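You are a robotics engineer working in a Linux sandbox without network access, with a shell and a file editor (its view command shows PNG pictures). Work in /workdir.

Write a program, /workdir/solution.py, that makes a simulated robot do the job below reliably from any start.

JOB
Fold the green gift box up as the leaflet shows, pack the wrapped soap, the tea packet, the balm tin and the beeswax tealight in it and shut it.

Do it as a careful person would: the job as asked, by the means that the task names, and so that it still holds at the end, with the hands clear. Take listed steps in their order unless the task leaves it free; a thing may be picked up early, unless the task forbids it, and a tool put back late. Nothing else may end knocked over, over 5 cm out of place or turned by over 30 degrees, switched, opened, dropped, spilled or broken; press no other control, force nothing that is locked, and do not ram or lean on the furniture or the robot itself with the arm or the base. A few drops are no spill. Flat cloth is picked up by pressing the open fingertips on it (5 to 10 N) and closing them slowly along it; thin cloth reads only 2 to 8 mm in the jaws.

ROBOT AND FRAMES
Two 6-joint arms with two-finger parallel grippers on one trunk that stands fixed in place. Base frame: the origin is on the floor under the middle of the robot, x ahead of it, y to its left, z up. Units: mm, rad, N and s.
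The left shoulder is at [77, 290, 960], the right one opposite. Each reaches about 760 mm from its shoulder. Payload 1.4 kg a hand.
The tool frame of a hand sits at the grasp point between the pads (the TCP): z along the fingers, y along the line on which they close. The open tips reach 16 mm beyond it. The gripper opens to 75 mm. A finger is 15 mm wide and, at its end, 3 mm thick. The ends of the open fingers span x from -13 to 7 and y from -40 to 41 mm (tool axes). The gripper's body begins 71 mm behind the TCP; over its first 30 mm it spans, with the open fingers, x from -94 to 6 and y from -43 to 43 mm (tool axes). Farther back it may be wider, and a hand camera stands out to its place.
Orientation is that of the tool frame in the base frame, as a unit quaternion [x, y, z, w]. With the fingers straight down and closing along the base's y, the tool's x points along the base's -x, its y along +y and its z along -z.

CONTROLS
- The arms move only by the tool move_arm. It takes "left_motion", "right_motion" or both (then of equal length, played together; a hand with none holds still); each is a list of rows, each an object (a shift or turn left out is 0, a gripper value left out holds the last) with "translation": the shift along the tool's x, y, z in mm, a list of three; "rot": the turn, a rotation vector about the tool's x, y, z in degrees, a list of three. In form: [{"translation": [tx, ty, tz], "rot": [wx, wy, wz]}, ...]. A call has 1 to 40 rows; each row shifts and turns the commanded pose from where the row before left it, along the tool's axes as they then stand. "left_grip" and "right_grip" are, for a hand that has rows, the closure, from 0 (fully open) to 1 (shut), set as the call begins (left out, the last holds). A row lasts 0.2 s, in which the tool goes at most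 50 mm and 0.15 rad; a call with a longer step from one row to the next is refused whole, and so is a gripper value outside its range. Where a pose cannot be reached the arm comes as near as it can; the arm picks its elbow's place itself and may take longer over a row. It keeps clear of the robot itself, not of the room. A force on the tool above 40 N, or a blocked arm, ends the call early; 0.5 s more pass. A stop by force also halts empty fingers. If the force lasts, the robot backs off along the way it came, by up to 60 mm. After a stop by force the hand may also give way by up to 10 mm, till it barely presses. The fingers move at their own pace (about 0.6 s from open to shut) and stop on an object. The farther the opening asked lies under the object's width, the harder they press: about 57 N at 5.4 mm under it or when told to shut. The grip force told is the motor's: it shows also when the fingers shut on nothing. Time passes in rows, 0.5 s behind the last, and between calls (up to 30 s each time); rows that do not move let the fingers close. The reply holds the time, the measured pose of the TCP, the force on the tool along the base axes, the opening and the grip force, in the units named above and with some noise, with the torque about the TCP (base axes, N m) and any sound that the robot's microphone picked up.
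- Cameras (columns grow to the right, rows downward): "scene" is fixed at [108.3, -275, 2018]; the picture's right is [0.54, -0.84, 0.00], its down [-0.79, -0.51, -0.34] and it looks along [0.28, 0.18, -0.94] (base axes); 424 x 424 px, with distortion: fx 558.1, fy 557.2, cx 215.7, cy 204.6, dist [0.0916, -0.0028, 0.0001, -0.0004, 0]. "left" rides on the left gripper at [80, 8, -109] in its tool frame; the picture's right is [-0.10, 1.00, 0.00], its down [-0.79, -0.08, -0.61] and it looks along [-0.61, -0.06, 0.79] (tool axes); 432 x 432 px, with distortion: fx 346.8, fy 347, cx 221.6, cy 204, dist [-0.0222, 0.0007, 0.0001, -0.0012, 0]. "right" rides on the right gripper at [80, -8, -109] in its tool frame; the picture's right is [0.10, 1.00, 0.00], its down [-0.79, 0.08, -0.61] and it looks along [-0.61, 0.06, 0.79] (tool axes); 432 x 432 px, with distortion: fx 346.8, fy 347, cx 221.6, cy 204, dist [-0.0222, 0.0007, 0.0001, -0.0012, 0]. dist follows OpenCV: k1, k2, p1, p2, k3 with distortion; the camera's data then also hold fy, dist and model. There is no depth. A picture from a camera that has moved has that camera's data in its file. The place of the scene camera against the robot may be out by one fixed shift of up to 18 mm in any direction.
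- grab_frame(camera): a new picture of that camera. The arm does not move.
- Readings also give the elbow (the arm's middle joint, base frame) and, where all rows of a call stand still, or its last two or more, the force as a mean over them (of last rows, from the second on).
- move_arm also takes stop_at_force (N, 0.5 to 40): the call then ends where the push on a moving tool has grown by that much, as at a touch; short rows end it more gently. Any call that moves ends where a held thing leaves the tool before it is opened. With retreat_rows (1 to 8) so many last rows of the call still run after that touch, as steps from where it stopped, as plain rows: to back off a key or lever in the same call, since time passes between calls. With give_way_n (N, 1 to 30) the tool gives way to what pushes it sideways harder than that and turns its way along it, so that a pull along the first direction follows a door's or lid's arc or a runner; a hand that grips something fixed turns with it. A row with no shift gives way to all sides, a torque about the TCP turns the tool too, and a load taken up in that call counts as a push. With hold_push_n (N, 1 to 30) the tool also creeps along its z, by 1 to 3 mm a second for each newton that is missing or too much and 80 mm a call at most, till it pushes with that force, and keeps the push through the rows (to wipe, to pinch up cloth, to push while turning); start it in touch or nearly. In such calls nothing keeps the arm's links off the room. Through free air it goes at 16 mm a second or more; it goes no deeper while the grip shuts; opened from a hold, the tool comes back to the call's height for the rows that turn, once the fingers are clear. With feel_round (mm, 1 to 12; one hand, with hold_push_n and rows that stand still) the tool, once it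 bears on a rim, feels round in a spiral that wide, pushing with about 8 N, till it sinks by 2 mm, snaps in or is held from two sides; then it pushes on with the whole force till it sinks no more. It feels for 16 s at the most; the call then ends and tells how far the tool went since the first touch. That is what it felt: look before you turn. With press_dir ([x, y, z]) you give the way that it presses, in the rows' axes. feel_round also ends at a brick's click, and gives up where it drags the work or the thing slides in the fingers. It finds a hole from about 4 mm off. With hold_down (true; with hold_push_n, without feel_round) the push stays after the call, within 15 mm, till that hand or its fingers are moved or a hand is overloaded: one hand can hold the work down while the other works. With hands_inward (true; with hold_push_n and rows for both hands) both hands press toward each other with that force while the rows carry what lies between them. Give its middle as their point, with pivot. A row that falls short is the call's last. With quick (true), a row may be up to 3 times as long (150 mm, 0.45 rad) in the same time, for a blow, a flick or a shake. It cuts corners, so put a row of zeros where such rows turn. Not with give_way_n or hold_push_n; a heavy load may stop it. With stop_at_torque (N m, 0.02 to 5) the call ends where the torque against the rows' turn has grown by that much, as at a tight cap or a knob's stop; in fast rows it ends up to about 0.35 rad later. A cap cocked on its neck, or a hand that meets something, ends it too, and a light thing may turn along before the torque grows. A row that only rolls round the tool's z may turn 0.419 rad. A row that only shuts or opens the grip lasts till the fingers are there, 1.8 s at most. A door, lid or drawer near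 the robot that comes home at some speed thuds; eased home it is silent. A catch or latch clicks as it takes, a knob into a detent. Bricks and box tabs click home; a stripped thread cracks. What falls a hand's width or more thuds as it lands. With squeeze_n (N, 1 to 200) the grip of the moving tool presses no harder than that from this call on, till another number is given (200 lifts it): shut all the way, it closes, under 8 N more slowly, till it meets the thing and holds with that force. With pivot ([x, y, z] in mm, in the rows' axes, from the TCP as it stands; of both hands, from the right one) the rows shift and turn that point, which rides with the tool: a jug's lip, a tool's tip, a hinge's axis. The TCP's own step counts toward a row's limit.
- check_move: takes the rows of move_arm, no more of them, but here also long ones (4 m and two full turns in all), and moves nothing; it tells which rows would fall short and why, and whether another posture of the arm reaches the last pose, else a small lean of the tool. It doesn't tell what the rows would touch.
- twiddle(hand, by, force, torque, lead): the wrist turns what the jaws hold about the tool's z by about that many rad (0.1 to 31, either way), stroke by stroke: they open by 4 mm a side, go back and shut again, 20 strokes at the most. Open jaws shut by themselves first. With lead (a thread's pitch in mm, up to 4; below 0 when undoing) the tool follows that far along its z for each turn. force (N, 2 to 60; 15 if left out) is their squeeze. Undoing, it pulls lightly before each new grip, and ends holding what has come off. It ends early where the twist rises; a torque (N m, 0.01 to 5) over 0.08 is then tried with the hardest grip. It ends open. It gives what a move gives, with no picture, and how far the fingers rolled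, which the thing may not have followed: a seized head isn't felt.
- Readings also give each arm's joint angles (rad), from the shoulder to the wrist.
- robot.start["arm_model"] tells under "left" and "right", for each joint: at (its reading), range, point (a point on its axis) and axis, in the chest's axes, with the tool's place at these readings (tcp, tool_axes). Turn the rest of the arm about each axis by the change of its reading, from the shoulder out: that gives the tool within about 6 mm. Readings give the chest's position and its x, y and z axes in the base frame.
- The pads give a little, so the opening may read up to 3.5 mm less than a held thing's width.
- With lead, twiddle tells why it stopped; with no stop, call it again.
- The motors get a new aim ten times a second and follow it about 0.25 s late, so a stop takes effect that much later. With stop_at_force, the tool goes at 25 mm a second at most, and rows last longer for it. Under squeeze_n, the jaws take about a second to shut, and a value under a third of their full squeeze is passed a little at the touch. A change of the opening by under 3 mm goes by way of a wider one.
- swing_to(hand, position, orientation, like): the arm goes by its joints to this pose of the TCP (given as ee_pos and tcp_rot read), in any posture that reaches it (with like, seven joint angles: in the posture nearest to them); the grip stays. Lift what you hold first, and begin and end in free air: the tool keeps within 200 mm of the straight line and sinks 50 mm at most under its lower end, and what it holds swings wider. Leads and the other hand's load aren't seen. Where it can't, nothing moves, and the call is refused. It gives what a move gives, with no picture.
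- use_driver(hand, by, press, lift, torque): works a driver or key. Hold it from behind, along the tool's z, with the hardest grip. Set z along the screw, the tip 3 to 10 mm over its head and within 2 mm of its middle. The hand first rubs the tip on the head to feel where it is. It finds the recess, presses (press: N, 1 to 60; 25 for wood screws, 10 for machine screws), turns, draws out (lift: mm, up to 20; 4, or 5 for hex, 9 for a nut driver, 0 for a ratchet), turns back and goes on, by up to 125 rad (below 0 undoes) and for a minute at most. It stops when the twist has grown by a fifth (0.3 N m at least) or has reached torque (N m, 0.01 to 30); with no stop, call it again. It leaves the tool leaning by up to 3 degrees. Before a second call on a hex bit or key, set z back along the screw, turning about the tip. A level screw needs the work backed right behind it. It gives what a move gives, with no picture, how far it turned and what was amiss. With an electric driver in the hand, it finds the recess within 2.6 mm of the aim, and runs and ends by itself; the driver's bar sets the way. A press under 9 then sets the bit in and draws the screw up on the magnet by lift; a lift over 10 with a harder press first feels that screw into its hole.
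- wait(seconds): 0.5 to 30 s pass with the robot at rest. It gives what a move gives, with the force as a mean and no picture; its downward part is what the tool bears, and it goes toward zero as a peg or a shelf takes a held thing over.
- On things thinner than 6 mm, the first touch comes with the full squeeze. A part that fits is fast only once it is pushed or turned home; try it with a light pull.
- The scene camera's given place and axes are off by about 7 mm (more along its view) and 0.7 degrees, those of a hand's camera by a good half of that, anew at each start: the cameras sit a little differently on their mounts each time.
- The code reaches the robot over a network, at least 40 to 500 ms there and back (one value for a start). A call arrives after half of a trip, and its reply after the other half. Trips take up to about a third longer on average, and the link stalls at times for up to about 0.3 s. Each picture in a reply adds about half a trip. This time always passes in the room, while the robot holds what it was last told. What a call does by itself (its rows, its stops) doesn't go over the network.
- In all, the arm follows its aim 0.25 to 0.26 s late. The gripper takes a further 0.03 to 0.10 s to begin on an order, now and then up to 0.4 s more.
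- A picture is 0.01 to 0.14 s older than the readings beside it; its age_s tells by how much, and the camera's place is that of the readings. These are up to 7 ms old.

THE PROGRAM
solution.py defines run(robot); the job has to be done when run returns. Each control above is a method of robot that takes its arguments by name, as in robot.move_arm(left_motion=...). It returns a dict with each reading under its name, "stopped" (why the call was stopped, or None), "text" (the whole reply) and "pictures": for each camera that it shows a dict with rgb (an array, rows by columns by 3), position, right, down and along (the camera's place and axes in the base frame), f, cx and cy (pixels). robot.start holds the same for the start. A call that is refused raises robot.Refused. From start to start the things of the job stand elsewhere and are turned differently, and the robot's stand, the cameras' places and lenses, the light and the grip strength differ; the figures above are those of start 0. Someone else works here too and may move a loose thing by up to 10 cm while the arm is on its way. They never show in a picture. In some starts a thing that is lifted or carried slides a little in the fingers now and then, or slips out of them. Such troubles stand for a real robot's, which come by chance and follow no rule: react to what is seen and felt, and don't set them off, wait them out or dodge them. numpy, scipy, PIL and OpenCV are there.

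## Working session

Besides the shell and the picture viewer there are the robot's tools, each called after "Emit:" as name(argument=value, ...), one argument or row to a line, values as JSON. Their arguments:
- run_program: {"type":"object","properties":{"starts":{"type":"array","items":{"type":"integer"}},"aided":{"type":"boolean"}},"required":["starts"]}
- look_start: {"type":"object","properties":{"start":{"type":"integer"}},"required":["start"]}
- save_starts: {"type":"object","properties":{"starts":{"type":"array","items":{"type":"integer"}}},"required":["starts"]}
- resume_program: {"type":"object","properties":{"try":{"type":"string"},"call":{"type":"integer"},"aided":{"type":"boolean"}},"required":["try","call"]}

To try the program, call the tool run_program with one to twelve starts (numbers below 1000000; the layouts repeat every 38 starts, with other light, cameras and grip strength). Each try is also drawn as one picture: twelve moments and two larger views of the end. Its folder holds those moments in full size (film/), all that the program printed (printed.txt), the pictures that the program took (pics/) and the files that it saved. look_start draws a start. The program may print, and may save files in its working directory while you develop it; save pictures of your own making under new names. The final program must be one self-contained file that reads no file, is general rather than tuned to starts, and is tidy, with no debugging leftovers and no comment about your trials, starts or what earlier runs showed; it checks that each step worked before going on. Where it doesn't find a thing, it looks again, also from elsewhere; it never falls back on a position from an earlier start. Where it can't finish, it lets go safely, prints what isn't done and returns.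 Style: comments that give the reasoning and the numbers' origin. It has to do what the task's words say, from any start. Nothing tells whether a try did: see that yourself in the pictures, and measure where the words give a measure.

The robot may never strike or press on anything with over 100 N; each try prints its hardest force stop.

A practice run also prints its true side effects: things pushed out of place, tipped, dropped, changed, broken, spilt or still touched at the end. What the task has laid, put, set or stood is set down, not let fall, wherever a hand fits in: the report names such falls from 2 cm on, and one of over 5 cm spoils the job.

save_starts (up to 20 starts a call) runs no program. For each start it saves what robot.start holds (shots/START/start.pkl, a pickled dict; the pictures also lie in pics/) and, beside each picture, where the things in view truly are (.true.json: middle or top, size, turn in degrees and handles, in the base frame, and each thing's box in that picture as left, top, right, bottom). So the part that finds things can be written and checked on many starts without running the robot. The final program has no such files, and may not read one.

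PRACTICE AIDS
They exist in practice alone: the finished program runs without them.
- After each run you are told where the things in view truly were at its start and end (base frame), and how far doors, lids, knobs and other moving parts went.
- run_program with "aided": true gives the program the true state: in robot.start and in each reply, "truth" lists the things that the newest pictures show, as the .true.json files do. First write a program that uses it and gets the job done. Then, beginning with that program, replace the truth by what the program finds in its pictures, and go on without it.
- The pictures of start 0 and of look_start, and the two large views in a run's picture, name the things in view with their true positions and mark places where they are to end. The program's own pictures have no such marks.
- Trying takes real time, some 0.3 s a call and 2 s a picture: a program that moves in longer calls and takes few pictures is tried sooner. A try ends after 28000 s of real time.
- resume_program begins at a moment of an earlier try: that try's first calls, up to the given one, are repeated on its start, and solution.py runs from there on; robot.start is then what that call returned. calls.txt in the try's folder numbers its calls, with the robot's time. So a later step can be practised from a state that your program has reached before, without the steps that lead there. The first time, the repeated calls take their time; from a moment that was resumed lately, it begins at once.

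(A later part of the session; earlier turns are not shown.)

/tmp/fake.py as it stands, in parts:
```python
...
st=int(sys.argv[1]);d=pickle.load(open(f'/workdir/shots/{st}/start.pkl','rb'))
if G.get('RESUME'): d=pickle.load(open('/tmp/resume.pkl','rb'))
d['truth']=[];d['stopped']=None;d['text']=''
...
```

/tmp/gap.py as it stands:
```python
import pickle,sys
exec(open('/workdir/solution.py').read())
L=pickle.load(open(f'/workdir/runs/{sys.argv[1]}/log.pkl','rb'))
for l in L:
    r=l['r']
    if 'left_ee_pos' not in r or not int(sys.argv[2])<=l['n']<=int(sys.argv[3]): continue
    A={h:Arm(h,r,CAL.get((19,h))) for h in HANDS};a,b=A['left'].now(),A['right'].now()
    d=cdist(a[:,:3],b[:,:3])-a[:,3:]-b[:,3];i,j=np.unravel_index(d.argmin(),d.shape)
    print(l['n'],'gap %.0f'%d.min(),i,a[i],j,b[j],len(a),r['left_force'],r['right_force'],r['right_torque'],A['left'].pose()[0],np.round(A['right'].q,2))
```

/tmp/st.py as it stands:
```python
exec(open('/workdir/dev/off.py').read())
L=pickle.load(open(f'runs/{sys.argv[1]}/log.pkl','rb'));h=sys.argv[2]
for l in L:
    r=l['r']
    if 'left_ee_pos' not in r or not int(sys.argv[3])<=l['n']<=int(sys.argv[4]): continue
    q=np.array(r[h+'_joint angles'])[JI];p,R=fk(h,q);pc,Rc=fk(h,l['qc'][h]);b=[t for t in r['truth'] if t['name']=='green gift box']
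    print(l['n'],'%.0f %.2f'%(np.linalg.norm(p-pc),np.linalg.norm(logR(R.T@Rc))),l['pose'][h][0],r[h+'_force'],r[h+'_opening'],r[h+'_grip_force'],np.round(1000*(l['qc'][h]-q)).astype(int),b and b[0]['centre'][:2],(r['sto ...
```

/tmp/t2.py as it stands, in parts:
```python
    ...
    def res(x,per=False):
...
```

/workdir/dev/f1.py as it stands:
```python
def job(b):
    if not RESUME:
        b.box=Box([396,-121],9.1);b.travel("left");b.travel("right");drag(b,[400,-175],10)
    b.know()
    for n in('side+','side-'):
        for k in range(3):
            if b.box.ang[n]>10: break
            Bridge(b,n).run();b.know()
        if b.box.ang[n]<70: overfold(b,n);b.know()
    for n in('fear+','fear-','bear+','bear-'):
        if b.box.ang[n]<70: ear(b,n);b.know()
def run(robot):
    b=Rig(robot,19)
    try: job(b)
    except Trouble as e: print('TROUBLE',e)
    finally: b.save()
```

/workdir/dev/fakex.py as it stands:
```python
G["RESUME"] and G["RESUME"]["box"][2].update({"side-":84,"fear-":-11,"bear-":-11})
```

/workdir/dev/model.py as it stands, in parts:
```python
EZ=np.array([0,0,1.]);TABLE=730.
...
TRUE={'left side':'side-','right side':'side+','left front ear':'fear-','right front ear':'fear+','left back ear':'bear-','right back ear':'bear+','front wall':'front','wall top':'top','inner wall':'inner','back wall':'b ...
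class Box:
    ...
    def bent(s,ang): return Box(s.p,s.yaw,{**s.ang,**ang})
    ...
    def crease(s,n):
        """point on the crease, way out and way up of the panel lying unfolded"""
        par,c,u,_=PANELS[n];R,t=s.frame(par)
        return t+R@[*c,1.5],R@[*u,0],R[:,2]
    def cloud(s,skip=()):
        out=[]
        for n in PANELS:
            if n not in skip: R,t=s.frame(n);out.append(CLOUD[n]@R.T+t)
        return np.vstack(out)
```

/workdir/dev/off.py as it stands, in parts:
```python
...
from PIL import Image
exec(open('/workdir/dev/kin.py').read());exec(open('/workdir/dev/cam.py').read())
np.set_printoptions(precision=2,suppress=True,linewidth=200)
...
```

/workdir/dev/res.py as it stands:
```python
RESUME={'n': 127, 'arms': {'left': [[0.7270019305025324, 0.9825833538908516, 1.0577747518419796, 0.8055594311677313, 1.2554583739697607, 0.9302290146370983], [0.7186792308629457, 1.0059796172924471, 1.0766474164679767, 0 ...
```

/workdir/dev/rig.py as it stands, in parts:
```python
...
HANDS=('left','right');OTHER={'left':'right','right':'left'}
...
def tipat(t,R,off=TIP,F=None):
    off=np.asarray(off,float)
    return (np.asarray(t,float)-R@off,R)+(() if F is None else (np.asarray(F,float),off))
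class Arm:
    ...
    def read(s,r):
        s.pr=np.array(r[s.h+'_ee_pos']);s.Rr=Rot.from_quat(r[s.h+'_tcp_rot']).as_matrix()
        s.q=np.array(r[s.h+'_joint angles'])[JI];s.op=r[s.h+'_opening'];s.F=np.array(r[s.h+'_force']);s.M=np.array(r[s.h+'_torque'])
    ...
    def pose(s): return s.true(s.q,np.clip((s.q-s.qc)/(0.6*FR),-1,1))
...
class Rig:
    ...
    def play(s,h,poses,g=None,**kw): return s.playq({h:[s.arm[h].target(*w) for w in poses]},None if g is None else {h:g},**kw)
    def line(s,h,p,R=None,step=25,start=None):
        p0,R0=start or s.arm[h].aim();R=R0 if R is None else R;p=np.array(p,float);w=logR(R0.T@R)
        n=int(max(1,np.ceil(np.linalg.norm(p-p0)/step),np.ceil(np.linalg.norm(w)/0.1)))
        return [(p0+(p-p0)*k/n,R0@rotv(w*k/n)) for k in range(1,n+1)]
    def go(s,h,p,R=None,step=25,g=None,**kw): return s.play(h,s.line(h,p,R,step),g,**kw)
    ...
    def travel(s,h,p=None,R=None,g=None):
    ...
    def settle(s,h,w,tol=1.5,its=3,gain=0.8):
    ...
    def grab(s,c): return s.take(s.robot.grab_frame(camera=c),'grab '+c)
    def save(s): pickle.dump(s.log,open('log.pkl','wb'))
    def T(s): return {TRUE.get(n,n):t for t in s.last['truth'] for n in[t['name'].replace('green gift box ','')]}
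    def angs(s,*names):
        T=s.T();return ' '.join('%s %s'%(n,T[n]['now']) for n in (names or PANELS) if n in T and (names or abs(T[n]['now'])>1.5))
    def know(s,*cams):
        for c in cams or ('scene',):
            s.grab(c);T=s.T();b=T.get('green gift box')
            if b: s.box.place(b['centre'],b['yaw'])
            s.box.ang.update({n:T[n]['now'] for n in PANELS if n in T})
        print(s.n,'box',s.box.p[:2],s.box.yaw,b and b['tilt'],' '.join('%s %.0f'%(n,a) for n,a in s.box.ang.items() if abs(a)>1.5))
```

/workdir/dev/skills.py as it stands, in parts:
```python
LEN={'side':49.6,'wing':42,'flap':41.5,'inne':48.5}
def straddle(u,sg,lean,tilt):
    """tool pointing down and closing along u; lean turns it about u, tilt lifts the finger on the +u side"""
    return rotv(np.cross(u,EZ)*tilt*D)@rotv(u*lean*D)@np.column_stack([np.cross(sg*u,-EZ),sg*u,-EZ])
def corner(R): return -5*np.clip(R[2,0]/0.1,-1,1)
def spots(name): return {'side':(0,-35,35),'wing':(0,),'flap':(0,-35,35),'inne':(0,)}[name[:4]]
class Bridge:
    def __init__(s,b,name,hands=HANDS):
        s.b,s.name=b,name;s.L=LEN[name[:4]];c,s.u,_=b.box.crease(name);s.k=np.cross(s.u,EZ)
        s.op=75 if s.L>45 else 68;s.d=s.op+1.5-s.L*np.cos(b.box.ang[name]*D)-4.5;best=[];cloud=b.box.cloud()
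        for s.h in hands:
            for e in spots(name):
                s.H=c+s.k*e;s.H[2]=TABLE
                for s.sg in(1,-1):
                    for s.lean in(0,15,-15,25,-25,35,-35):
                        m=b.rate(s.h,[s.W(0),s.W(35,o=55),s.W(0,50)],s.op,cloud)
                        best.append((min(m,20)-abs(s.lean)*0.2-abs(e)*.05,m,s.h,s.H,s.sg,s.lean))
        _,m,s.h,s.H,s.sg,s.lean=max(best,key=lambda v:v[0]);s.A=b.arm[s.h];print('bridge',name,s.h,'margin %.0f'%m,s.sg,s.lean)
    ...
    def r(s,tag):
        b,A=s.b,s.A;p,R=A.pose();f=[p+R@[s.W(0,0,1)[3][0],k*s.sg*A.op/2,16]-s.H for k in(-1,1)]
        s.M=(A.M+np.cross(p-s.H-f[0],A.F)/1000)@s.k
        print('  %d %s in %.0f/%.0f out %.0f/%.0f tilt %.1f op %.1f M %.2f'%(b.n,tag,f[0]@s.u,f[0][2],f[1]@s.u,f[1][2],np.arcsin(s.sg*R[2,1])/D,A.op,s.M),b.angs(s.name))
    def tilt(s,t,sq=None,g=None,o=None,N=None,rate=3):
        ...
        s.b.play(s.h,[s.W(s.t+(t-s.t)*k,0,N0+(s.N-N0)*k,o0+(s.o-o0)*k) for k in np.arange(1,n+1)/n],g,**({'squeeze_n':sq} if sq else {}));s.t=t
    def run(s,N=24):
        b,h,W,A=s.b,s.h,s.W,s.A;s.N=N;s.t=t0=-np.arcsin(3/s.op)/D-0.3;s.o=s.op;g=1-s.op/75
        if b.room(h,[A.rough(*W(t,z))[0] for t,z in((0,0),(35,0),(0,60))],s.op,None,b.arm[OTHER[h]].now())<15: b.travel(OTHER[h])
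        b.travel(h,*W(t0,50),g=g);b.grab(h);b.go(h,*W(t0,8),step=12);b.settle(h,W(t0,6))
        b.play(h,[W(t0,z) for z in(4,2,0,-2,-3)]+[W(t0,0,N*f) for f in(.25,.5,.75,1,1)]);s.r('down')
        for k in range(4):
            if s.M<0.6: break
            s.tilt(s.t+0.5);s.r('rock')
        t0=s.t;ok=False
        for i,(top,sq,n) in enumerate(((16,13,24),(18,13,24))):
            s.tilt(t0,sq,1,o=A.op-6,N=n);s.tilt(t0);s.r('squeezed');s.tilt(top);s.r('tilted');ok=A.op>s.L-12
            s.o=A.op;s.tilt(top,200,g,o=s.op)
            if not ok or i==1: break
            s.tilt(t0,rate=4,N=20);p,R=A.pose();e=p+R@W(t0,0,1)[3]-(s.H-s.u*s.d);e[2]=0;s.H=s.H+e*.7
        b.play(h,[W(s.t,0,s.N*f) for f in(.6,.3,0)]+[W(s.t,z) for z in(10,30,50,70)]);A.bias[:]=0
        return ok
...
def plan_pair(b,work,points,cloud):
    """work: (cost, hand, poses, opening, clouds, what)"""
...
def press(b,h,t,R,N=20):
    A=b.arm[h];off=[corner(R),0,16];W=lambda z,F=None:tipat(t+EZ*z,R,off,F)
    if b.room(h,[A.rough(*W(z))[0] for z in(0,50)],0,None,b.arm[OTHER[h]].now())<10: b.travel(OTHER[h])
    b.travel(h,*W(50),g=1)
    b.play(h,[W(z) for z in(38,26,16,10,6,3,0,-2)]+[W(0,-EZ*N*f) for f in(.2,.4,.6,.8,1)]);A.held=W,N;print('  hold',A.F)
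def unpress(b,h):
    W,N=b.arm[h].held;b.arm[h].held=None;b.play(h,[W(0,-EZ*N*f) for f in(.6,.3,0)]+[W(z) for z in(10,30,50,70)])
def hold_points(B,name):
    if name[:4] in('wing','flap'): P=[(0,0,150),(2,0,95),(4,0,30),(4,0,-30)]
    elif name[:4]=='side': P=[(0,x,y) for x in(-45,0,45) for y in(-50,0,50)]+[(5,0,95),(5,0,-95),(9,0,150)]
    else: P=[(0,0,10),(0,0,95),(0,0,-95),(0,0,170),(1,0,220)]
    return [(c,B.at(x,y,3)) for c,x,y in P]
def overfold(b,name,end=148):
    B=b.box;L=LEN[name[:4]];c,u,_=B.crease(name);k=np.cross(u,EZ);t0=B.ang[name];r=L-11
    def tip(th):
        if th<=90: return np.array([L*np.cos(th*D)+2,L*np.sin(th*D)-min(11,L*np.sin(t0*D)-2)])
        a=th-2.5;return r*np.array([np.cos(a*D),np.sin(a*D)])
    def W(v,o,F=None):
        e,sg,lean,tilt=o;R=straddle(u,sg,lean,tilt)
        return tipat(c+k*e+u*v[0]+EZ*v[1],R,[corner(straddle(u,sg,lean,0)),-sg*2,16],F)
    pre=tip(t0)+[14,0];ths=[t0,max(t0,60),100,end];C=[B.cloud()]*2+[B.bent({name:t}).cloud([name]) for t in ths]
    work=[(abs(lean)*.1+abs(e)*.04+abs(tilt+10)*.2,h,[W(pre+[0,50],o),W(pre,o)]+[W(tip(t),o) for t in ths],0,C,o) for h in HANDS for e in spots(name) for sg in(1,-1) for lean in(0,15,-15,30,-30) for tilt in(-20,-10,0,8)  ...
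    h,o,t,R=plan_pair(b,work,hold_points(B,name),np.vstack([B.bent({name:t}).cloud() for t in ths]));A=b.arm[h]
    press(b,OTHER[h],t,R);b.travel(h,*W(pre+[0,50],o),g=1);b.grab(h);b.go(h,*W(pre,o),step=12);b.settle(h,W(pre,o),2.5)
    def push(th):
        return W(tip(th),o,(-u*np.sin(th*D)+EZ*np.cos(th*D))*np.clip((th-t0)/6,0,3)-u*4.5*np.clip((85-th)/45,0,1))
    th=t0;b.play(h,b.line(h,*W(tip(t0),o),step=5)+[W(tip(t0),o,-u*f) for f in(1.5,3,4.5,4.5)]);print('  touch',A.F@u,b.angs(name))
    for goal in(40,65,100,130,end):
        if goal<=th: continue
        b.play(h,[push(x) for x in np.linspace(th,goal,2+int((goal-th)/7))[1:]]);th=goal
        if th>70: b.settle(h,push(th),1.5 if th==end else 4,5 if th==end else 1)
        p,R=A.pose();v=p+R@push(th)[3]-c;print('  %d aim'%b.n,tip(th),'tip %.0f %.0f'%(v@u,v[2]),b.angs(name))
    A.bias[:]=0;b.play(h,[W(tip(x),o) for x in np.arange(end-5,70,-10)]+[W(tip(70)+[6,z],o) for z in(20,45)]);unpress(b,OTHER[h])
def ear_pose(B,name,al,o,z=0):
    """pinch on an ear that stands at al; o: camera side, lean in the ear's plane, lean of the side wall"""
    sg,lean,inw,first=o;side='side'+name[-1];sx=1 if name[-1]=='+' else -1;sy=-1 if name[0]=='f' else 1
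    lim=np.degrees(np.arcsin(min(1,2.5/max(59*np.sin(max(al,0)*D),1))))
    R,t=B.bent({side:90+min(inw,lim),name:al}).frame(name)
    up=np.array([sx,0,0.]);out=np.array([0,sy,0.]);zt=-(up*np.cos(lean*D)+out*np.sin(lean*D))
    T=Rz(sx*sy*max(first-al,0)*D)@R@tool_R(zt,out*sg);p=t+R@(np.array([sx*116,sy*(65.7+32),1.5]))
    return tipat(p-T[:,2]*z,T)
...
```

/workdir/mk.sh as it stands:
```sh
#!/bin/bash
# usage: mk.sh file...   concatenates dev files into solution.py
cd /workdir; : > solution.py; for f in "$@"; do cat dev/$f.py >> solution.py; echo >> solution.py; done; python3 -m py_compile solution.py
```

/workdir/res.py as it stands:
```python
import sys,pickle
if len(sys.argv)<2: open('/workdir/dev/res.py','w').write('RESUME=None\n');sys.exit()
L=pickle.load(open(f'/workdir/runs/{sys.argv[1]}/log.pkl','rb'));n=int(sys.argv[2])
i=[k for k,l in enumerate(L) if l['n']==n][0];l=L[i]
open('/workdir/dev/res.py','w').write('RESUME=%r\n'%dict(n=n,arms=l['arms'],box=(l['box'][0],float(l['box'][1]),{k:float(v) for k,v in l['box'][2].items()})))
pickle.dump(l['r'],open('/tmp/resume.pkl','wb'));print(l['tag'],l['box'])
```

View /workdir/runs/029_start19/film.png

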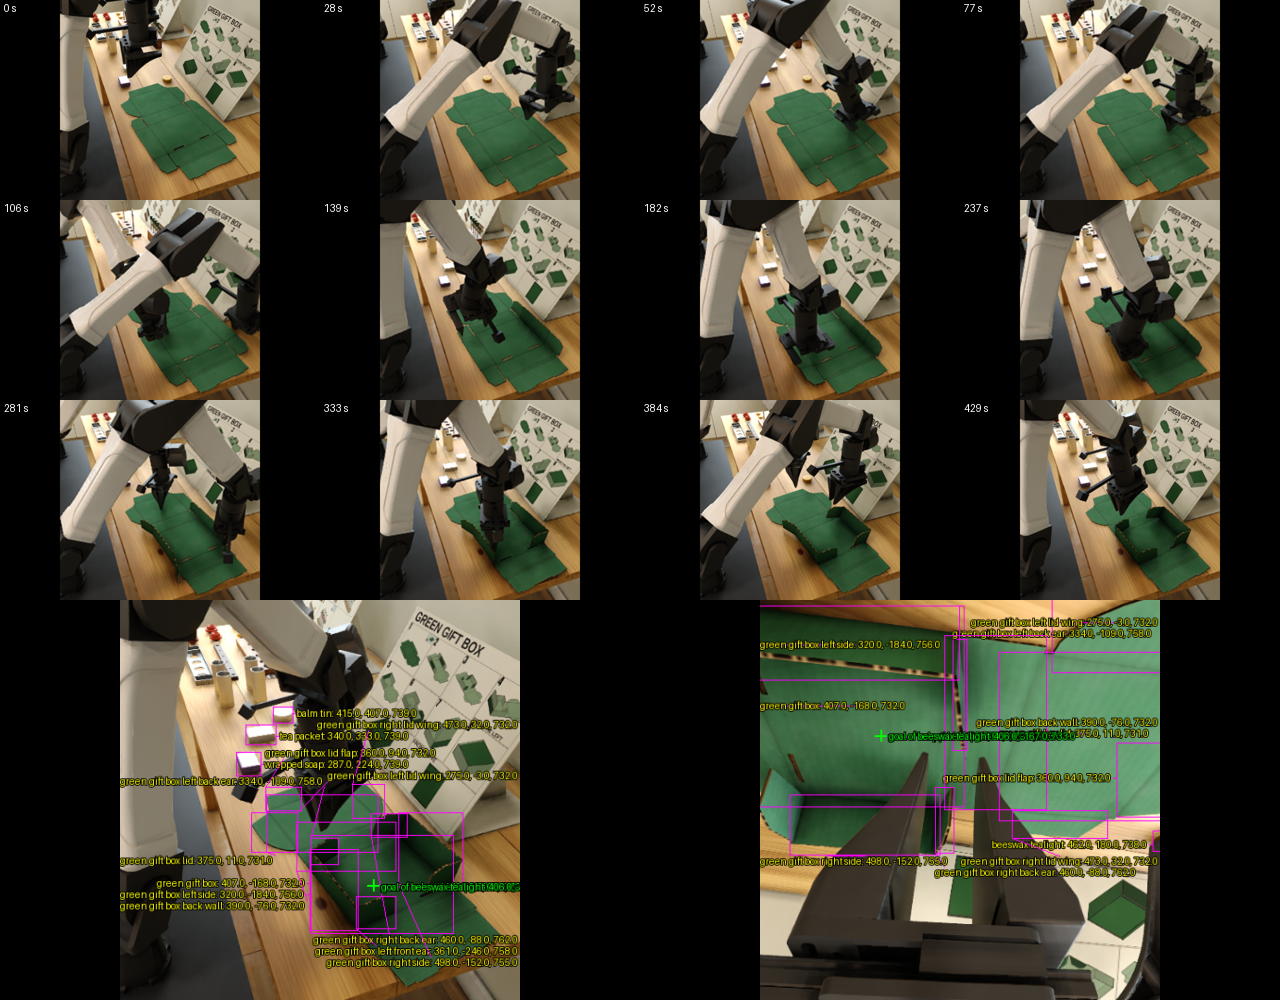

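```bash
cd /workdir; python3 - <<'E'
s=open('dev/skills.py').read()
s=s.replace("sy*(65.7+32),1.5","sy*(65.7+(45 if sg>0 else 36)),1.5")
s=s.replace("LEN={'side':49.6,'wing':42,'flap':41.5,'inne':48.5}","LEN={'side':49.6,'wing':42,'flap':41.5,'top':55.3,'fron':54}\ndef bend(B,name): return B.ang[name]+(B.ang['inner'] if name=='top' else 0)")
s=s.replace("'inne':(0,)}","'top':(0,),'fron':(0,)}")
s=s.replace("s.L*np.cos(b.box.ang[name]*D)-4.5","s.L*np.cos(bend(b.box,name)*D)-4.5")
s=s.replace("t0=B.ang[name];r=L-11","t0=bend(B,name);r=L-11")
s=s.replace("b.angs(s.name))","b.angs(*(('front','top','inner') if s.name in('top','front') else (s.name,))))")
s=s.replace("'tip %.0f %.0f'%(v@u,v[2]),b.angs(name))","'tip %.0f %.0f'%(v@u,v[2]),b.angs(*(('front','top','inner') if name=='top' else (name,))))")
s=s.replace("    else: P=[(0,0,10),","    elif name=='top': P=[(0,0,0),(0,0,30),(2,0,95),(4,0,150)]\n    elif name=='front': P=[(0,0,40),(1,0,95),(3,0,140),(4,0,180)]\n    else: P=[(0,0,10),")
s+='''def roll_in(b):
    B=b.box;c,u,_=B.crease('front');t0=B.ang['front'];L=50.5
    def W(v,o,lean=28,op=75,F=None):
        sg,ln=o;R=straddle(u,sg,ln,-lean)
        return tipat(c+u*v[0]+EZ*v[1],R,[corner(straddle(u,sg,ln,0)),sg*op/2,16],F)
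    tip=lambda th:np.array([L*np.cos(th*D)+1.5*np.sin(th*D)-1,L*np.sin(th*D)-min(12,L*np.sin(t0*D)-2)])
    pre=tip(t0)+[18,2];C=[B.cloud()]*2+[B.bent({'front':t}).cloud(['front','top','inner']) for t in(t0,60,90,90)]
    work=[(abs(ln)*.1,h,[W(pre+[0,70],o),W(pre,o),W(tip(t0),o),W(tip(60),o),W(tip(90),o),W([2,12],o,0)],75,C,o) for h in HANDS for sg in(1,-1) for ln in(0,15,-15,25,-25) for o in[(sg,ln)]]
    h,o,t,R=plan_pair(b,work,hold_points(B,'front'),B.cloud());A=b.arm[h]
    def say(tag):
        p,R=A.pose();f=[p+R@[0,k*o[0]*A.op/2,16]-c for k in(1,-1)];print('  %d %s O %.0f/%.0f I %.0f/%.0f op %.1f'%(b.n,tag,f[0]@u,f[0][2],f[1]@u,f[1][2],A.op),b.angs('front','top','inner','fear+','fear-','back'),[x for x in b.last['text'].split('\\n') if 'sound' in x or 'hear' in x or 'click' in x])
    press(b,OTHER[h],t,R);b.travel(h,*W(pre+[0,70],o),g=0);b.grab(h);b.go(h,*W(pre,o),step=12);b.settle(h,W(pre,o),2.5);say('pre')
    push=lambda th:W(tip(th),o,F=(-u*np.sin(th*D)+EZ*np.cos(th*D))*np.clip((th-t0)/6,0,3)-u*3*np.clip((85-th)/45,0,1))
    b.play(h,b.line(h,*W(tip(t0),o),step=5)+[W(tip(t0),o,F=-u*f) for f in(1.5,3,3)]);th=t0;say('touch')
    for goal in(40,65,90):
        b.play(h,[push(x) for x in np.linspace(th,goal,2+int((goal-th)/7))[1:]]);th=goal
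        if th>70: b.settle(h,push(th),2,3)
        say('up %d'%th)
    b.grab('scene');z0=tip(90)[1];op=36
    b.play(h,[W([1,z0],o,28,75+(op-75)*f,-u*3) for f in(.2,.55,.9,1,1)],1-op/75);say('narrowed')
    b.play(h,[W([1,z0+(26-z0)*f],o,28*(1-f*.6),op,-u*3-EZ*2*f) for f in np.arange(1,7)/6]);say('down')
    b.play(h,[W([1,26-16*f],o,11.2*(1-f),op,-u*2*(1-f)-EZ*3) for f in np.arange(1,7)/6]);say('down');b.grab(h)
    A.bias[:]=0;b.play(h,[W([1.5,12],o,0,op+(9-op)*f) for f in(.15,.4,.65,.9,1,1,1)],1,squeeze_n=25);say('squeezed');b.grab(h)
    b.play(h,[W([1.5,12],o,0,9)]*4,1,squeeze_n=200);say('hard')
    b.play(h,[W([1.5+8*f,12],o,0,9+16*f) for f in(.5,1,1)],1-25/75);say('opened');b.play(h,[W([9.5,z],o,0,25) for z in(25,45,70,90)]);unpress(b,OTHER[h])
'''
open('dev/skills.py','w').write(s)
s=open('dev/f1.py').read()
s=s.replace("def run(","""    if bend(b.box,'top')<60:
        for k in range(3):
            if bend(b.box,'top')>10: break
            Bridge(b,'top').run();b.know()
        overfold(b,'top',155);b.know()
    for k in range(3):
        if b.box.ang['front']>10: break
        Bridge(b,'front').run();b.know()
    roll_in(b);b.know()
def run(""")
open('dev/f1.py','w').write(s)
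E
python3 res.py 029_start19 213; ./mk.sh kin cam cal0 res model rig skills f1; echo '' > dev/fakex.py;  python3 /tmp/fake.py 19 | grep -v "^  "; tail -3 runs/029_start19/calls.txt
```

```text
grab scene ([407.0, -168.0, 730.0], 10.0, {'base': 0.0, 'front': 0.6, 'top': -0.0, 'inner': -0.0, 'back': -1.1, 'lid': 0.8, 'flap': 0.1, 'side+': 75.2, 'fear+': 84.8, 'bear+': 81.7, 'wing+': 0.2, 'side-': 86.3, 'fear-': 85.0, 'bear-': -18.9, 'wing-': 0.2})
211 426.3 s move_arm
212 428.5 s move_arm
213 428.8 s grab_frameTraceback (most recent call last):
  File "/tmp/fake.py", line 36, in <module>
    t=time.time();G['run'](R());print('calls',N[0],'cpu %.0f'%(time.time()-t))
                  ~~~~~~~~^^^^^
  File "<string>", line 508, in run
  File "/tmp/fake.py", line 24, in init
    def init(s,*a,**k): i0(s,*a,**k);rig.append(s)
                        ~~^^^^^^^^^^
  File "<string>", line 219, in __init__
  File "<string>", line 174, in __init__
  File "<string>", line 176, in read
KeyError: 'left_ee_pos'
```

```bash
cd /workdir; cat > res.py <<'E'
import sys,pickle
if len(sys.argv)<2: open('/workdir/dev/res.py','w').write('RESUME=None\n');sys.exit()
exec(open('/workdir/dev/kin.py').read());import cv2;exec(open('/workdir/dev/model.py').read())
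L=pickle.load(open(f'/workdir/runs/{sys.argv[1]}/log.pkl','rb'));n=int(sys.argv[2])
i=[k for k,l in enumerate(L) if l['n']==n][0];l=L[i];p,yaw,ang=l['box']
for m in L[i:i+2]:
    if m is l or m['tag'].startswith('grab'):
        for t in m['r'].get('truth',[]):
            k=t['name'].replace('green gift box ','')
            if k in TRUE: ang[TRUE[k]]=t['now']
            if t['name']=='green gift box': p,yaw=t['centre'],t['yaw']
open('/workdir/dev/res.py','w').write('RESUME=%r\n'%dict(n=n,arms=l['arms'],box=(p,float(yaw),{k:float(v) for k,v in ang.items()})))
pickle.dump(l['r'],open('/tmp/resume.pkl','wb'));print(l['tag'],p,yaw,{k:round(v) for k,v in ang.items() if abs(v)>2})
E
python3 res.py 029_start19 212; ./mk.sh kin cam cal0 res model rig skills f1;  python3 /tmp/fake.py 19 | grep -v "^  "
```

```text
move [407.0, -168.0, 732.0] 10.0 {'side+': 75, 'fear+': 85, 'bear+': 82, 'side-': 87, 'fear-': 85, 'bear-': 79}
bridge top right margin 5 -1 25
pair right [15.  24.6 72.4] (0, -1, 30, -10) [-0. 95.  3.] pitch 10
bridge front right margin -0 -1 0
pair right [ 5.9 24.6  4.5] (-1, 25) [-0. 95.  3.] pitch 10
calls 55 cpu 5
```

Emit:
resume_program(
  try="029_start19",
  call=212,
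  aided=true,
)

```text
start 19: the program ran to its end; ended at 624 s after 120 calls; force stops 0; side effects: sampler front is still touched; sampler inner is still touched; picture: runs/030_start19/film.png
truly, at the start (base frame, mm): green gift box middle [396.0, -121.0, 731.0], turned 9.0 degrees; wrapped soap middle [287.0, 224.0, 739.0], turned -91.0 degrees; green gift box inside top [395.0, -120.0, 733.0], turned 9.0 degrees; tea packet middle [340.0, 333.0, 739.0], turned -2.0 degrees; balm tin middle [415.0, 407.0, 739.0], turned -110.0 degrees; beeswax tealight middle [462.0, 180.0, 738.0], turned -125.0 degrees; green gift box left back ear middle [272.0, -47.0, 731.0], turned to 0.0 degrees (shut 90.0, open 0.0); green gift box left lid wing middle [268.0, 46.0, 731.0], turned to 0.0 degrees (shut 90.0, open 0.0); green gift box lid flap middle [354.0, 142.0, 731.0], turned to 0.0 degrees (shut 90.0, open 0.0); green gift box back wall middle [381.0, -29.0, 731.0], turned to -0.0 degrees (shut 90.0, open 0.0); green gift box lid middle [367.0, 59.0, 731.0], turned to -0.0 degrees (shut 90.0, open 0.0); green gift box left side middle [286.0, -139.0, 731.0], turned to 0.0 degrees (shut 90.0, open 0.0); green gift box right lid wing middle [466.0, 77.0, 731.0], turned to 0.0 degrees (shut 90.0, open 0.0); green gift box left front ear middle [301.0, -232.0, 731.0], turned to -0.0 degrees (shut 90.0, open 0.0); green gift box right back ear middle [491.0, -12.0, 731.0], turned to 0.0 degrees (shut 90.0, open 0.0); mould tube middle [302.0, 520.0, 772.0], turned -90.0 degrees
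truly, at the end (base frame, mm): green gift box middle [395.0, -176.0, 799.0], turned 9.0 degrees; wrapped soap middle [287.0, 224.0, 739.0], turned -91.0 degrees; green gift box inside top [394.0, -173.0, 799.0], turned 9.0 degrees; tea packet middle [340.0, 333.0, 739.0], turned -2.0 degrees; balm tin middle [415.0, 407.0, 739.0], turned -110.0 degrees; green gift box front wall middle [407.0, -248.0, 853.0], turned to 31.9 degrees (shut 90.0, open 0.0); green gift box inner wall middle [405.0, -230.0, 879.0], turned to 6.1 degrees (shut 90.0, open 0.0); green gift box wall top middle [409.0, -257.0, 875.0], turned to 105.0 degrees (shut 90.0, open 0.0); green gift box back wall middle [381.0, -92.0, 761.0], turned to 15.9 degrees (shut 90.0, open 0.0); green gift box left front ear middle [344.0, -232.0, 856.0], turned to 85.0 degrees (shut 90.0, open 0.0); green gift box left back ear middle [321.0, -110.0, 790.0], turned to 76.6 degrees (shut 90.0, open 0.0); green gift box right front ear middle [466.0, -210.0, 857.0], turned to 85.7 degrees (shut 90.0, open 0.0); green gift box right back ear middle [448.0, -92.0, 793.0], turned to 84.9 degrees (shut 90.0, open 0.0); green gift box lid middle [366.0, -6.0, 747.0], turned to 3.7 degrees (shut 90.0, open 0.0); green gift box left side middle [306.0, -178.0, 822.0], turned to 84.6 degrees (shut 90.0, open 0.0); green gift box right side middle [485.0, -150.0, 818.0], turned to 75.6 degrees (shut 90.0, open 0.0)
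truly, parts that move: green gift box left back ear turns from 90 (shut) to 0 (open) degrees: 0 at the start, -21 to 148.2 on the way, 76.6 at the end; green gift box left lid wing turns from 90 (shut) to 0 (open) degrees: 0 at the start, 0 to 0.2 on the way, 0.2 at the end; green gift box lid flap turns from 90 (shut) to 0 (open) degrees: 0 at the start, 0 to 0.2 on the way, 0.2 at the end; green gift box back wall turns from 90 (shut) to 0 (open) degrees: -0 at the start, -2.3 to 30.1 on the way, 15.9 at the end; green gift box lid turns from 90 (shut) to 0 (open) degrees: -0 at the start, -0.1 to 9.2 on the way, 3.7 at the end; green gift box left side turns from 90 (shut) to 0 (open) degrees: 0 at the start, 0 to 90.5 on the way, 84.6 at the end; green gift box right lid wing turns from 90 (shut) to 0 (open) degrees: 0 at the start, 0 to 0.2 on the way, 0.2 at the end; green gift box left front ear turns from 90 (shut) to 0 (open) degrees: -0 at the start, -18.9 to 151 on the way, 85 at the end
ight [14.7 24.6 72.1] (0, -1, 30, -10) [ 0. 95.  3.] pitch 10
  hold [ 2.5 -1.1 17.6]
  touch 7.6047242744056405 top 0.7
  276 aim [44.4 37.3] tip 46 39 front 11.9 top 12.4 inner 11.4
  277 aim [25.4 51.8] tip 28 53 front 8.4 top 40.4 inner 14.5
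  278 aim [-5.8 43.9] tip -8 47 front 5.9 top 91.7 inner 11.1
  279 aim [-27.   35.1] tip -29 32 front 3.9 top 127.8 inner 10.2
  285 aim [-39.3  20.5] tip -43 19 front 0.3 top 151.3 inner 7.1
288 box [ 399. -171.] 8.0 0 top 89 side+ 74 fear+ 85 bear+ 86 side- 85 fear- 85 bear- 77
bridge front right margin 3 -1 0
  296 down in -15/2 out 60/0 tilt -1.8 op 74.7 M 0.79 front 0.1 top 88.6 inner 1.5
  297 rock in -14/1 out 61/-1 tilt -1.6 op 74.8 M -0.33 front 0.1 top 88.6 inner 1.5
  299 squeezed in -13/2 out 54/1 tilt -1.3 op 66.4 M -0.29 front 0.2 top 94.6 inner 1.5
  300 tilted in -14/2 out 48/21 tilt 16.3 op 64.6 M -0.28 front 24.2 top 98.9 inner 1.5
  304 squeezed in -13/2 out 52/0 tilt -2.0 op 64.9 M -0.19 front 5.7 top 94.2 inner 1.4
  305 tilted in -13/3 out 46/22 tilt 18.2 op 62.2 M -0.31 front 33.3 top 94.5 inner 1.4
308 box [ 399. -173.] 8.0 0 front 11 top 89 side+ 74 fear+ 85 bear+ 85 side- 85 fear- 84 bear- 77
pair right [10.  20.1 18. ] (-1, 25) [ 0. 95.  3.] pitch 25
  hold [ 2.  -0.8 16.2]
  316 pre O 69/5 I 2/40 op 75.1 front 10.6 top 88.8 inner 1.4 fear+ 84.7 fear- 84.4 back 0.0 []
  317 touch O 49/2 I -17/38 op 75.2 front 11.4 top 88.8 inner 1.4 fear+ 84.7 fear- 84.4 back 0.0 []
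  318 up 40 O 33/29 I -32/66 op 75.2 front 21.3 top 88.7 inner 1.4 fear+ 84.7 fear- 84.4 back 9.6 []
  319 up 65 O 25/44 I -41/80 op 75.2 front 30.9 top 88.6 inner 1.4 fear+ 84.7 fear- 84.4 back 12.6 []
  320 up 90 O 1/43 I -65/79 op 75.2 front 31.2 top 88.4 inner 1.3 fear+ 84.7 fear- 84.4 back 20.3 []
  322 narrowed O -4/43 I -47/69 op 50.3 front 19.3 top 96.0 inner 3.6 fear+ 84.7 fear- 84.4 back 23.9 []
  323 down O 9/26 I -40/37 op 50.1 front 43.1 top 98.8 inner 4.3 fear+ 86.7 fear- 84.4 back 16.0 []
  324 down O 9/19 I -41/22 op 50.1 front 62.0 top 92.5 inner 4.4 fear+ 103.8 fear- 85.2 back 11.6 []
  326 squeezed O 9/17 I -42/20 op 50.5 front 63.6 top 91.3 inner 3.4 fear+ 102.4 fear- 85.5 back 10.4 []
  328 hard O 8/17 I -42/20 op 50.3 front 63.5 top 91.3 inner 3.4 fear+ 102.2 fear- 85.5 back 10.4 []
  329 opened O 9/17 I -41/20 op 50.3 front 63.5 top 91.3 inner 3.4 fear+ 102.2 fear- 85.4 back 10.4 []
332 box [ 395. -176.] 9.0 28 front 32 top 105 inner 6 back 16 lid 4 side+ 76 fear+ 86 bear+ 85 side- 85 fear- 85 bear- 77
```

```bash
cd /workdir; head -40 runs/030_start19/printed.txt; ls runs/030_start19/pics | tail -24; cat mont.py
```

```text
213 box [ 398. -169.] 8.0 0 side+ 76 fear+ 85 bear+ 86 side- 87 fear- 85 bear- 77
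bridge top right margin 5 -1 25
  220 down in -15/2 out 60/-1 tilt -2.6 op 75.0 M -0.16 front -0.1 top 0.3 inner -0.0
  222 squeezed in -14/2 out 56/-1 tilt -2.1 op 70.2 M -0.23 front -0.0 top 1.1 inner 0.4
  223 tilted in -13/2 out 53/20 tilt 16.0 op 67.5 M -0.25 front -0.0 top 14.0 inner 13.3
  227 squeezed in -14/2 out 54/-2 tilt -3.4 op 68.0 M -0.29 front -0.1 top 0.8 inner -0.5
  228 tilted in -14/-1 out 48/19 tilt 17.5 op 64.4 M -0.33 front -0.0 top 14.8 inner 14.5
231 box [ 398. -170.] 8.0 0 side+ 76 fear+ 85 bear+ 86 side- 87 fear- 84 bear- 77
bridge top right margin 4 -1 25
  238 down in -15/2 out 60/-1 tilt -2.5 op 75.0 M -0.07 front -0.1 top 0.8 inner -0.6
  240 squeezed in -16/2 out 55/-2 tilt -2.5 op 71.1 M -0.15 front -0.0 top 0.9 inner -0.1
  241 tilted in -10/2 out 52/20 tilt 16.0 op 63.8 M -0.23 front -0.0 top 13.5 inner 13.1
  245 squeezed in -12/1 out 50/-2 tilt -2.4 op 61.8 M -0.20 front -0.1 top 1.4 inner 0.5
  246 tilted in -11/-1 out 45/17 tilt 17.6 op 58.8 M -0.28 front -0.2 top 13.6 inner 13.4
249 box [ 398. -171.] 8.0 0 side+ 76 fear+ 85 bear+ 86 side- 87 fear- 84 bear- 77
bridge top right margin 4 -1 25
  256 down in -14/2 out 60/-1 tilt -2.5 op 74.7 M -0.06 front -0.1 top 1.1 inner -0.8
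  258 squeezed in -13/2 out 56/-0 tilt -1.5 op 68.9 M -0.26 front -0.1 top 1.6 inner 0.8
  259 tilted in -12/1 out 51/20 tilt 16.4 op 65.0 M -0.25 front -0.0 top 13.9 inner 13.5
  263 squeezed in -13/1 out 54/-2 tilt -2.8 op 67.0 M -0.17 front -0.1 top 1.1 inner -0.4
  264 tilted in -13/-0 out 48/19 tilt 17.8 op 64.1 M -0.26 front -0.1 top 14.7 inner 14.4
267 box [ 398. -171.] 8.0 0 side+ 76 fear+ 85 bear+ 86 side- 87 fear- 84 bear- 77
pair right [14.7 24.6 72.1] (0, -1, 30, -10) [ 0. 95.  3.] pitch 10
  hold [ 2.5 -1.1 17.6]
  touch 7.6047242744056405 top 0.7
  276 aim [44.4 37.3] tip 46 39 front 11.9 top 12.4 inner 11.4
  277 aim [25.4 51.8] tip 28 53 front 8.4 top 40.4 inner 14.5
  278 aim [-5.8 43.9] tip -8 47 front 5.9 top 91.7 inner 11.1
  279 aim [-27.   35.1] tip -29 32 front 3.9 top 127.8 inner 10.2
  285 aim [-39.3  20.5] tip -43 19 front 0.3 top 151.3 inner 7.1
288 box [ 399. -171.] 8.0 0 top 89 side+ 74 fear+ 85 bear+ 86 side- 85 fear- 85 bear- 77
bridge front right margin 3 -1 0
  296 down in -15/2 out 60/0 tilt -1.8 op 74.7 M 0.79 front 0.1 top 88.6 inner 1.5
  297 rock in -14/1 out 61/-1 tilt -1.6 op 74.8 M -0.33 front 0.1 top 88.6 inner 1.5
  299 squeezed in -13/2 out 54/1 tilt -1.3 op 66.4 M -0.29 front 0.2 top 94.6 inner 1.5
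  300 tilted in -14/2 out 48/21 tilt 16.3 op 64.6 M -0.28 front 24.2 top 98.9 inner 1.5
  304 squeezed in -13/2 out 52/0 tilt -2.0 op 64.9 M -0.19 front 5.7 top 94.2 inner 1.4
  305 tilted in -13/3 out 46/22 tilt 18.2 op 62.2 M -0.31 front 33.3 top 94.5 inner 1.4
308 box [ 399. -173.] 8.0 0 front 11 top 89 side+ 74 fear+ 85 bear+ 85 side- 85 fear- 84 bear- 77
pair right [10.  20.1 18. ] (-1, 25) [ 0. 95.  3.] pitch 25
292_scene.json
292_scene.png
294_right.json
294_right.png
311_scene.json
311_scene.png
315_right.json
315_right.png
333_scene.json
333_scene.png
336_right.json
336_right.png
354_scene.json
354_scene.png
358_right.json
358_right.png
367_scene.json
367_scene.png
371_right.json
371_right.png
373_right.json
373_right.png
378_scene.json
378_scene.png
import sys
from PIL import Image, ImageDraw
def mont(files,out,cols=3,scale=1.0,rot=0):
    ims=[]
    for f in files:
        im=Image.open(f).convert('RGB')
        if rot: im=im.rotate(rot)
        im=im.resize((int(im.width*scale),int(im.height*scale)),Image.LANCZOS)
        ImageDraw.Draw(im).text((3,3),'/'.join(f.split('/')[-1:]),fill=(255,255,0))
        ims.append(im)
    w=max(i.width for i in ims);h=max(i.height for i in ims)
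    W=Image.new('RGB',(w*min(cols,len(ims)),h*((len(ims)+cols-1)//cols)))
    for k,i in enumerate(ims): W.paste(i,((k%cols)*w,(k//cols)*h))
    W.save(out)
if __name__=='__main__':
    mont(sys.argv[4:],sys.argv[1],int(sys.argv[2]),float(sys.argv[3]))
```

```bash
cd /workdir; P=runs/030_start19/pics; python3 mont.py /tmp/a.png 3 1 $P/333_scene.png $P/358_right.png $P/367_scene.png $P/371_right.png $P/373_right.png runs/030_start19/film/11*; python3 /tmp/st.py 030_start19 right 315 330;  python3 /tmp/st.py 030_start19 left 315 330; python3 /tmp/gap.py 030_start19 316 324 | cut -c1-90
```

```text
315 18 0.05 [ 410.41 -284.05  764.52] [-0.4, -0.9, -3.4] 75.1 0.0 [  6 -25 -28  24 -22 -16] [399.0, -173.0] 
316 19 0.05 [ 412.1  -283.33  766.61] [-0.7, 0.1, -3.4] 75.1 0.0 [  4 -25 -31  30 -25 -16] [399.0, -173.0] 
317 16 0.04 [ 408.7  -264.08  764.09] [5.0, -3.7, -2.2] 75.2 0.2 [ 17 -25   7  21 -37  18] [399.0, -173.0] 
318 24 0.08 [ 407.6  -249.31  791.79] [4.7, -3.8, -1.1] 75.2 0.1 [ 20 -26   6  49 -67  20] [399.0, -172.0] 
319 24 0.07 [ 406.65 -240.3   805.81] [4.3, -7.9, -0.7] 75.2 0.7 [ 33 -19   8  28 -53  30] [399.0, -171.0] 
320 17 0.05 [ 402.84 -216.67  805.26] [5.1, -2.7, -1.3] 75.2 0.2 [ 16 -27   7   9 -44  17] [399.0, -168.0] 
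322 2 0.04 [ 403.98 -223.56  799.73] [-4.6, 3.0, -0.3] 50.3 52.7 [ -7  14 -28  38 -25 -46] [399.0, -167.0] 
323 22 0.06 [ 405.36 -228.77  776.88] [2.1, -5.3, 4.5] 50.1 53.1 [ 27  25  13   9 -20  20] [399.0, -170.0] 
324 20 0.07 [ 404.66 -226.08  766.16] [-7.1, -10.6, 15.8] 50.1 53.0 [ 37  59  -3 -12  68  12] [399.0, -171.0] 
326 13 0.06 [ 405.06 -226.1   764.19] [3.1, 3.8, 0.0] 50.5 27.4 [-14  -9  13   0  31 -57] [399.0, -172.0] 
328 14 0.06 [ 404.98 -225.78  764.2 ] [3.0, 3.2, 0.8] 50.3 52.0 [-14  -9  13   0  33 -57] [399.0, -172.0] 
329 13 0.06 [ 405.15 -226.51  764.21] [4.4, 3.6, 0.6] 50.3 52.0 [-12  -9  13   0  33 -57] [399.0, -172.0] 
330 28 0.07 [ 405.19 -221.62  828.64] [-0.5, 4.9, -8.8] 50.0 50.4 [-16 -44 -38  71  58 -51] [399.0, -168.0] 
315 91 0.26 [382.41 -69.48 747.65] [1.7, 0.3, 15.5] 0.0 39.0 [  7  93  62  79 127 -15] [399.0, -173.0] 
316 90 0.26 [381.84 -69.03 747.14] [1.6, 0.2, 16.2] 0.0 39.9 [  7  93  60  79 127 -15] [399.0, -173.0] 
317 90 0.26 [381.84 -69.03 747.14] [2.1, 0.4, 16.1] 0.0 39.8 [  7  93  60  79 127 -15] [399.0, -173.0] 
318 90 0.26 [381.84 -69.03 747.14] [2.5, 0.4, 14.4] 0.0 39.9 [  7  93  60  79 127 -15] [399.0, -172.0] 
319 90 0.26 [382.07 -68.83 746.99] [1.6, 0.9, 16.0] 0.0 39.7 [  7  93  60  79 125 -15] [399.0, -171.0] 
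320 90 0.26 [381.3  -69.64 747.02] [1.5, 0.2, 17.2] 0.0 40.0 [  5  93  60  79 125 -17] [399.0, -168.0] 
322 90 0.26 [381.64 -69.91 747.12] [0.5, 0.7, 16.5] 0.0 40.0 [  5  93  60  81 125 -17] [399.0, -167.0] 
323 90 0.26 [381.87 -69.7  746.97] [1.6, -1.0, 17.1] 0.0 39.5 [  5  93  60  81 123 -17] [399.0, -170.0] 
324 90 0.26 [381.98 -69.6  746.9 ] [1.5, -0.6, 15.0] 0.0 39.1 [  5  93  60  81 122 -17] [399.0, -171.0] 
326 90 0.26 [381.98 -69.6  746.9 ] [0.8, 0.8, 16.8] 0.0 39.5 [  5  93  60  81 122 -17] [399.0, -172.0] 
328 90 0.26 [381.98 -69.6  746.9 ] [1.7, 0.1, 15.7] 0.0 39.6 [  5  93  60  81 122 -17] [399.0, -172.0] 
329 90 0.26 [381.98 -69.6  746.9 ] [1.0, 0.6, 16.3] 0.0 39.6 [  5  93  60  81 122 -17] [399.0, -172.0] 
330 98 0.29 [380.8  -79.67 750.18] [-1.0, -2.8, 14.9] 0.0 39.9 [ -3  96  60 107 127 -29] [399.0, -168.0] 
316 gap 150 30 [394.8 -79.2 834.   18. ] 0 [ 412.8 -242.2  779.1    5. ] 57 [1.6, 0.2, 16.
317 gap 132 30 [394.8 -79.2 834.   18. ] 1 [ 405.7 -227.5  786.3    6.2] 57 [2.1, 0.4, 16.
318 gap 110 30 [394.8 -79.2 834.   18. ] 0 [ 407.8 -207.9  805.3    5. ] 57 [2.5, 0.4, 14.
319 gap 98 30 [394.9 -79.1 833.9  18. ] 0 [ 406.9 -198.7  818.8    5. ] 57 [1.6, 0.9, 16.0
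320 gap 74 30 [394.2 -79.8 833.9  18. ] 0 [ 403.  -174.9  817.8    5. ] 57 [1.5, 0.2, 17.2
322 gap 97 30 [394.4 -80.  834.   18. ] 0 [ 406.6 -196.2  807.3    5. ] 57 [0.5, 0.7, 16.5
323 gap 89 30 [394.6 -79.9 833.9  18. ] 13 [ 382.3 -202.   856.4   18. ] 57 [1.6, -1.0, 17
324 gap 71 30 [394.6 -79.9 833.8  18. ] 14 [ 400.1 -185.8  849.9   18. ] 57 [1.5, -0.6, 15
```

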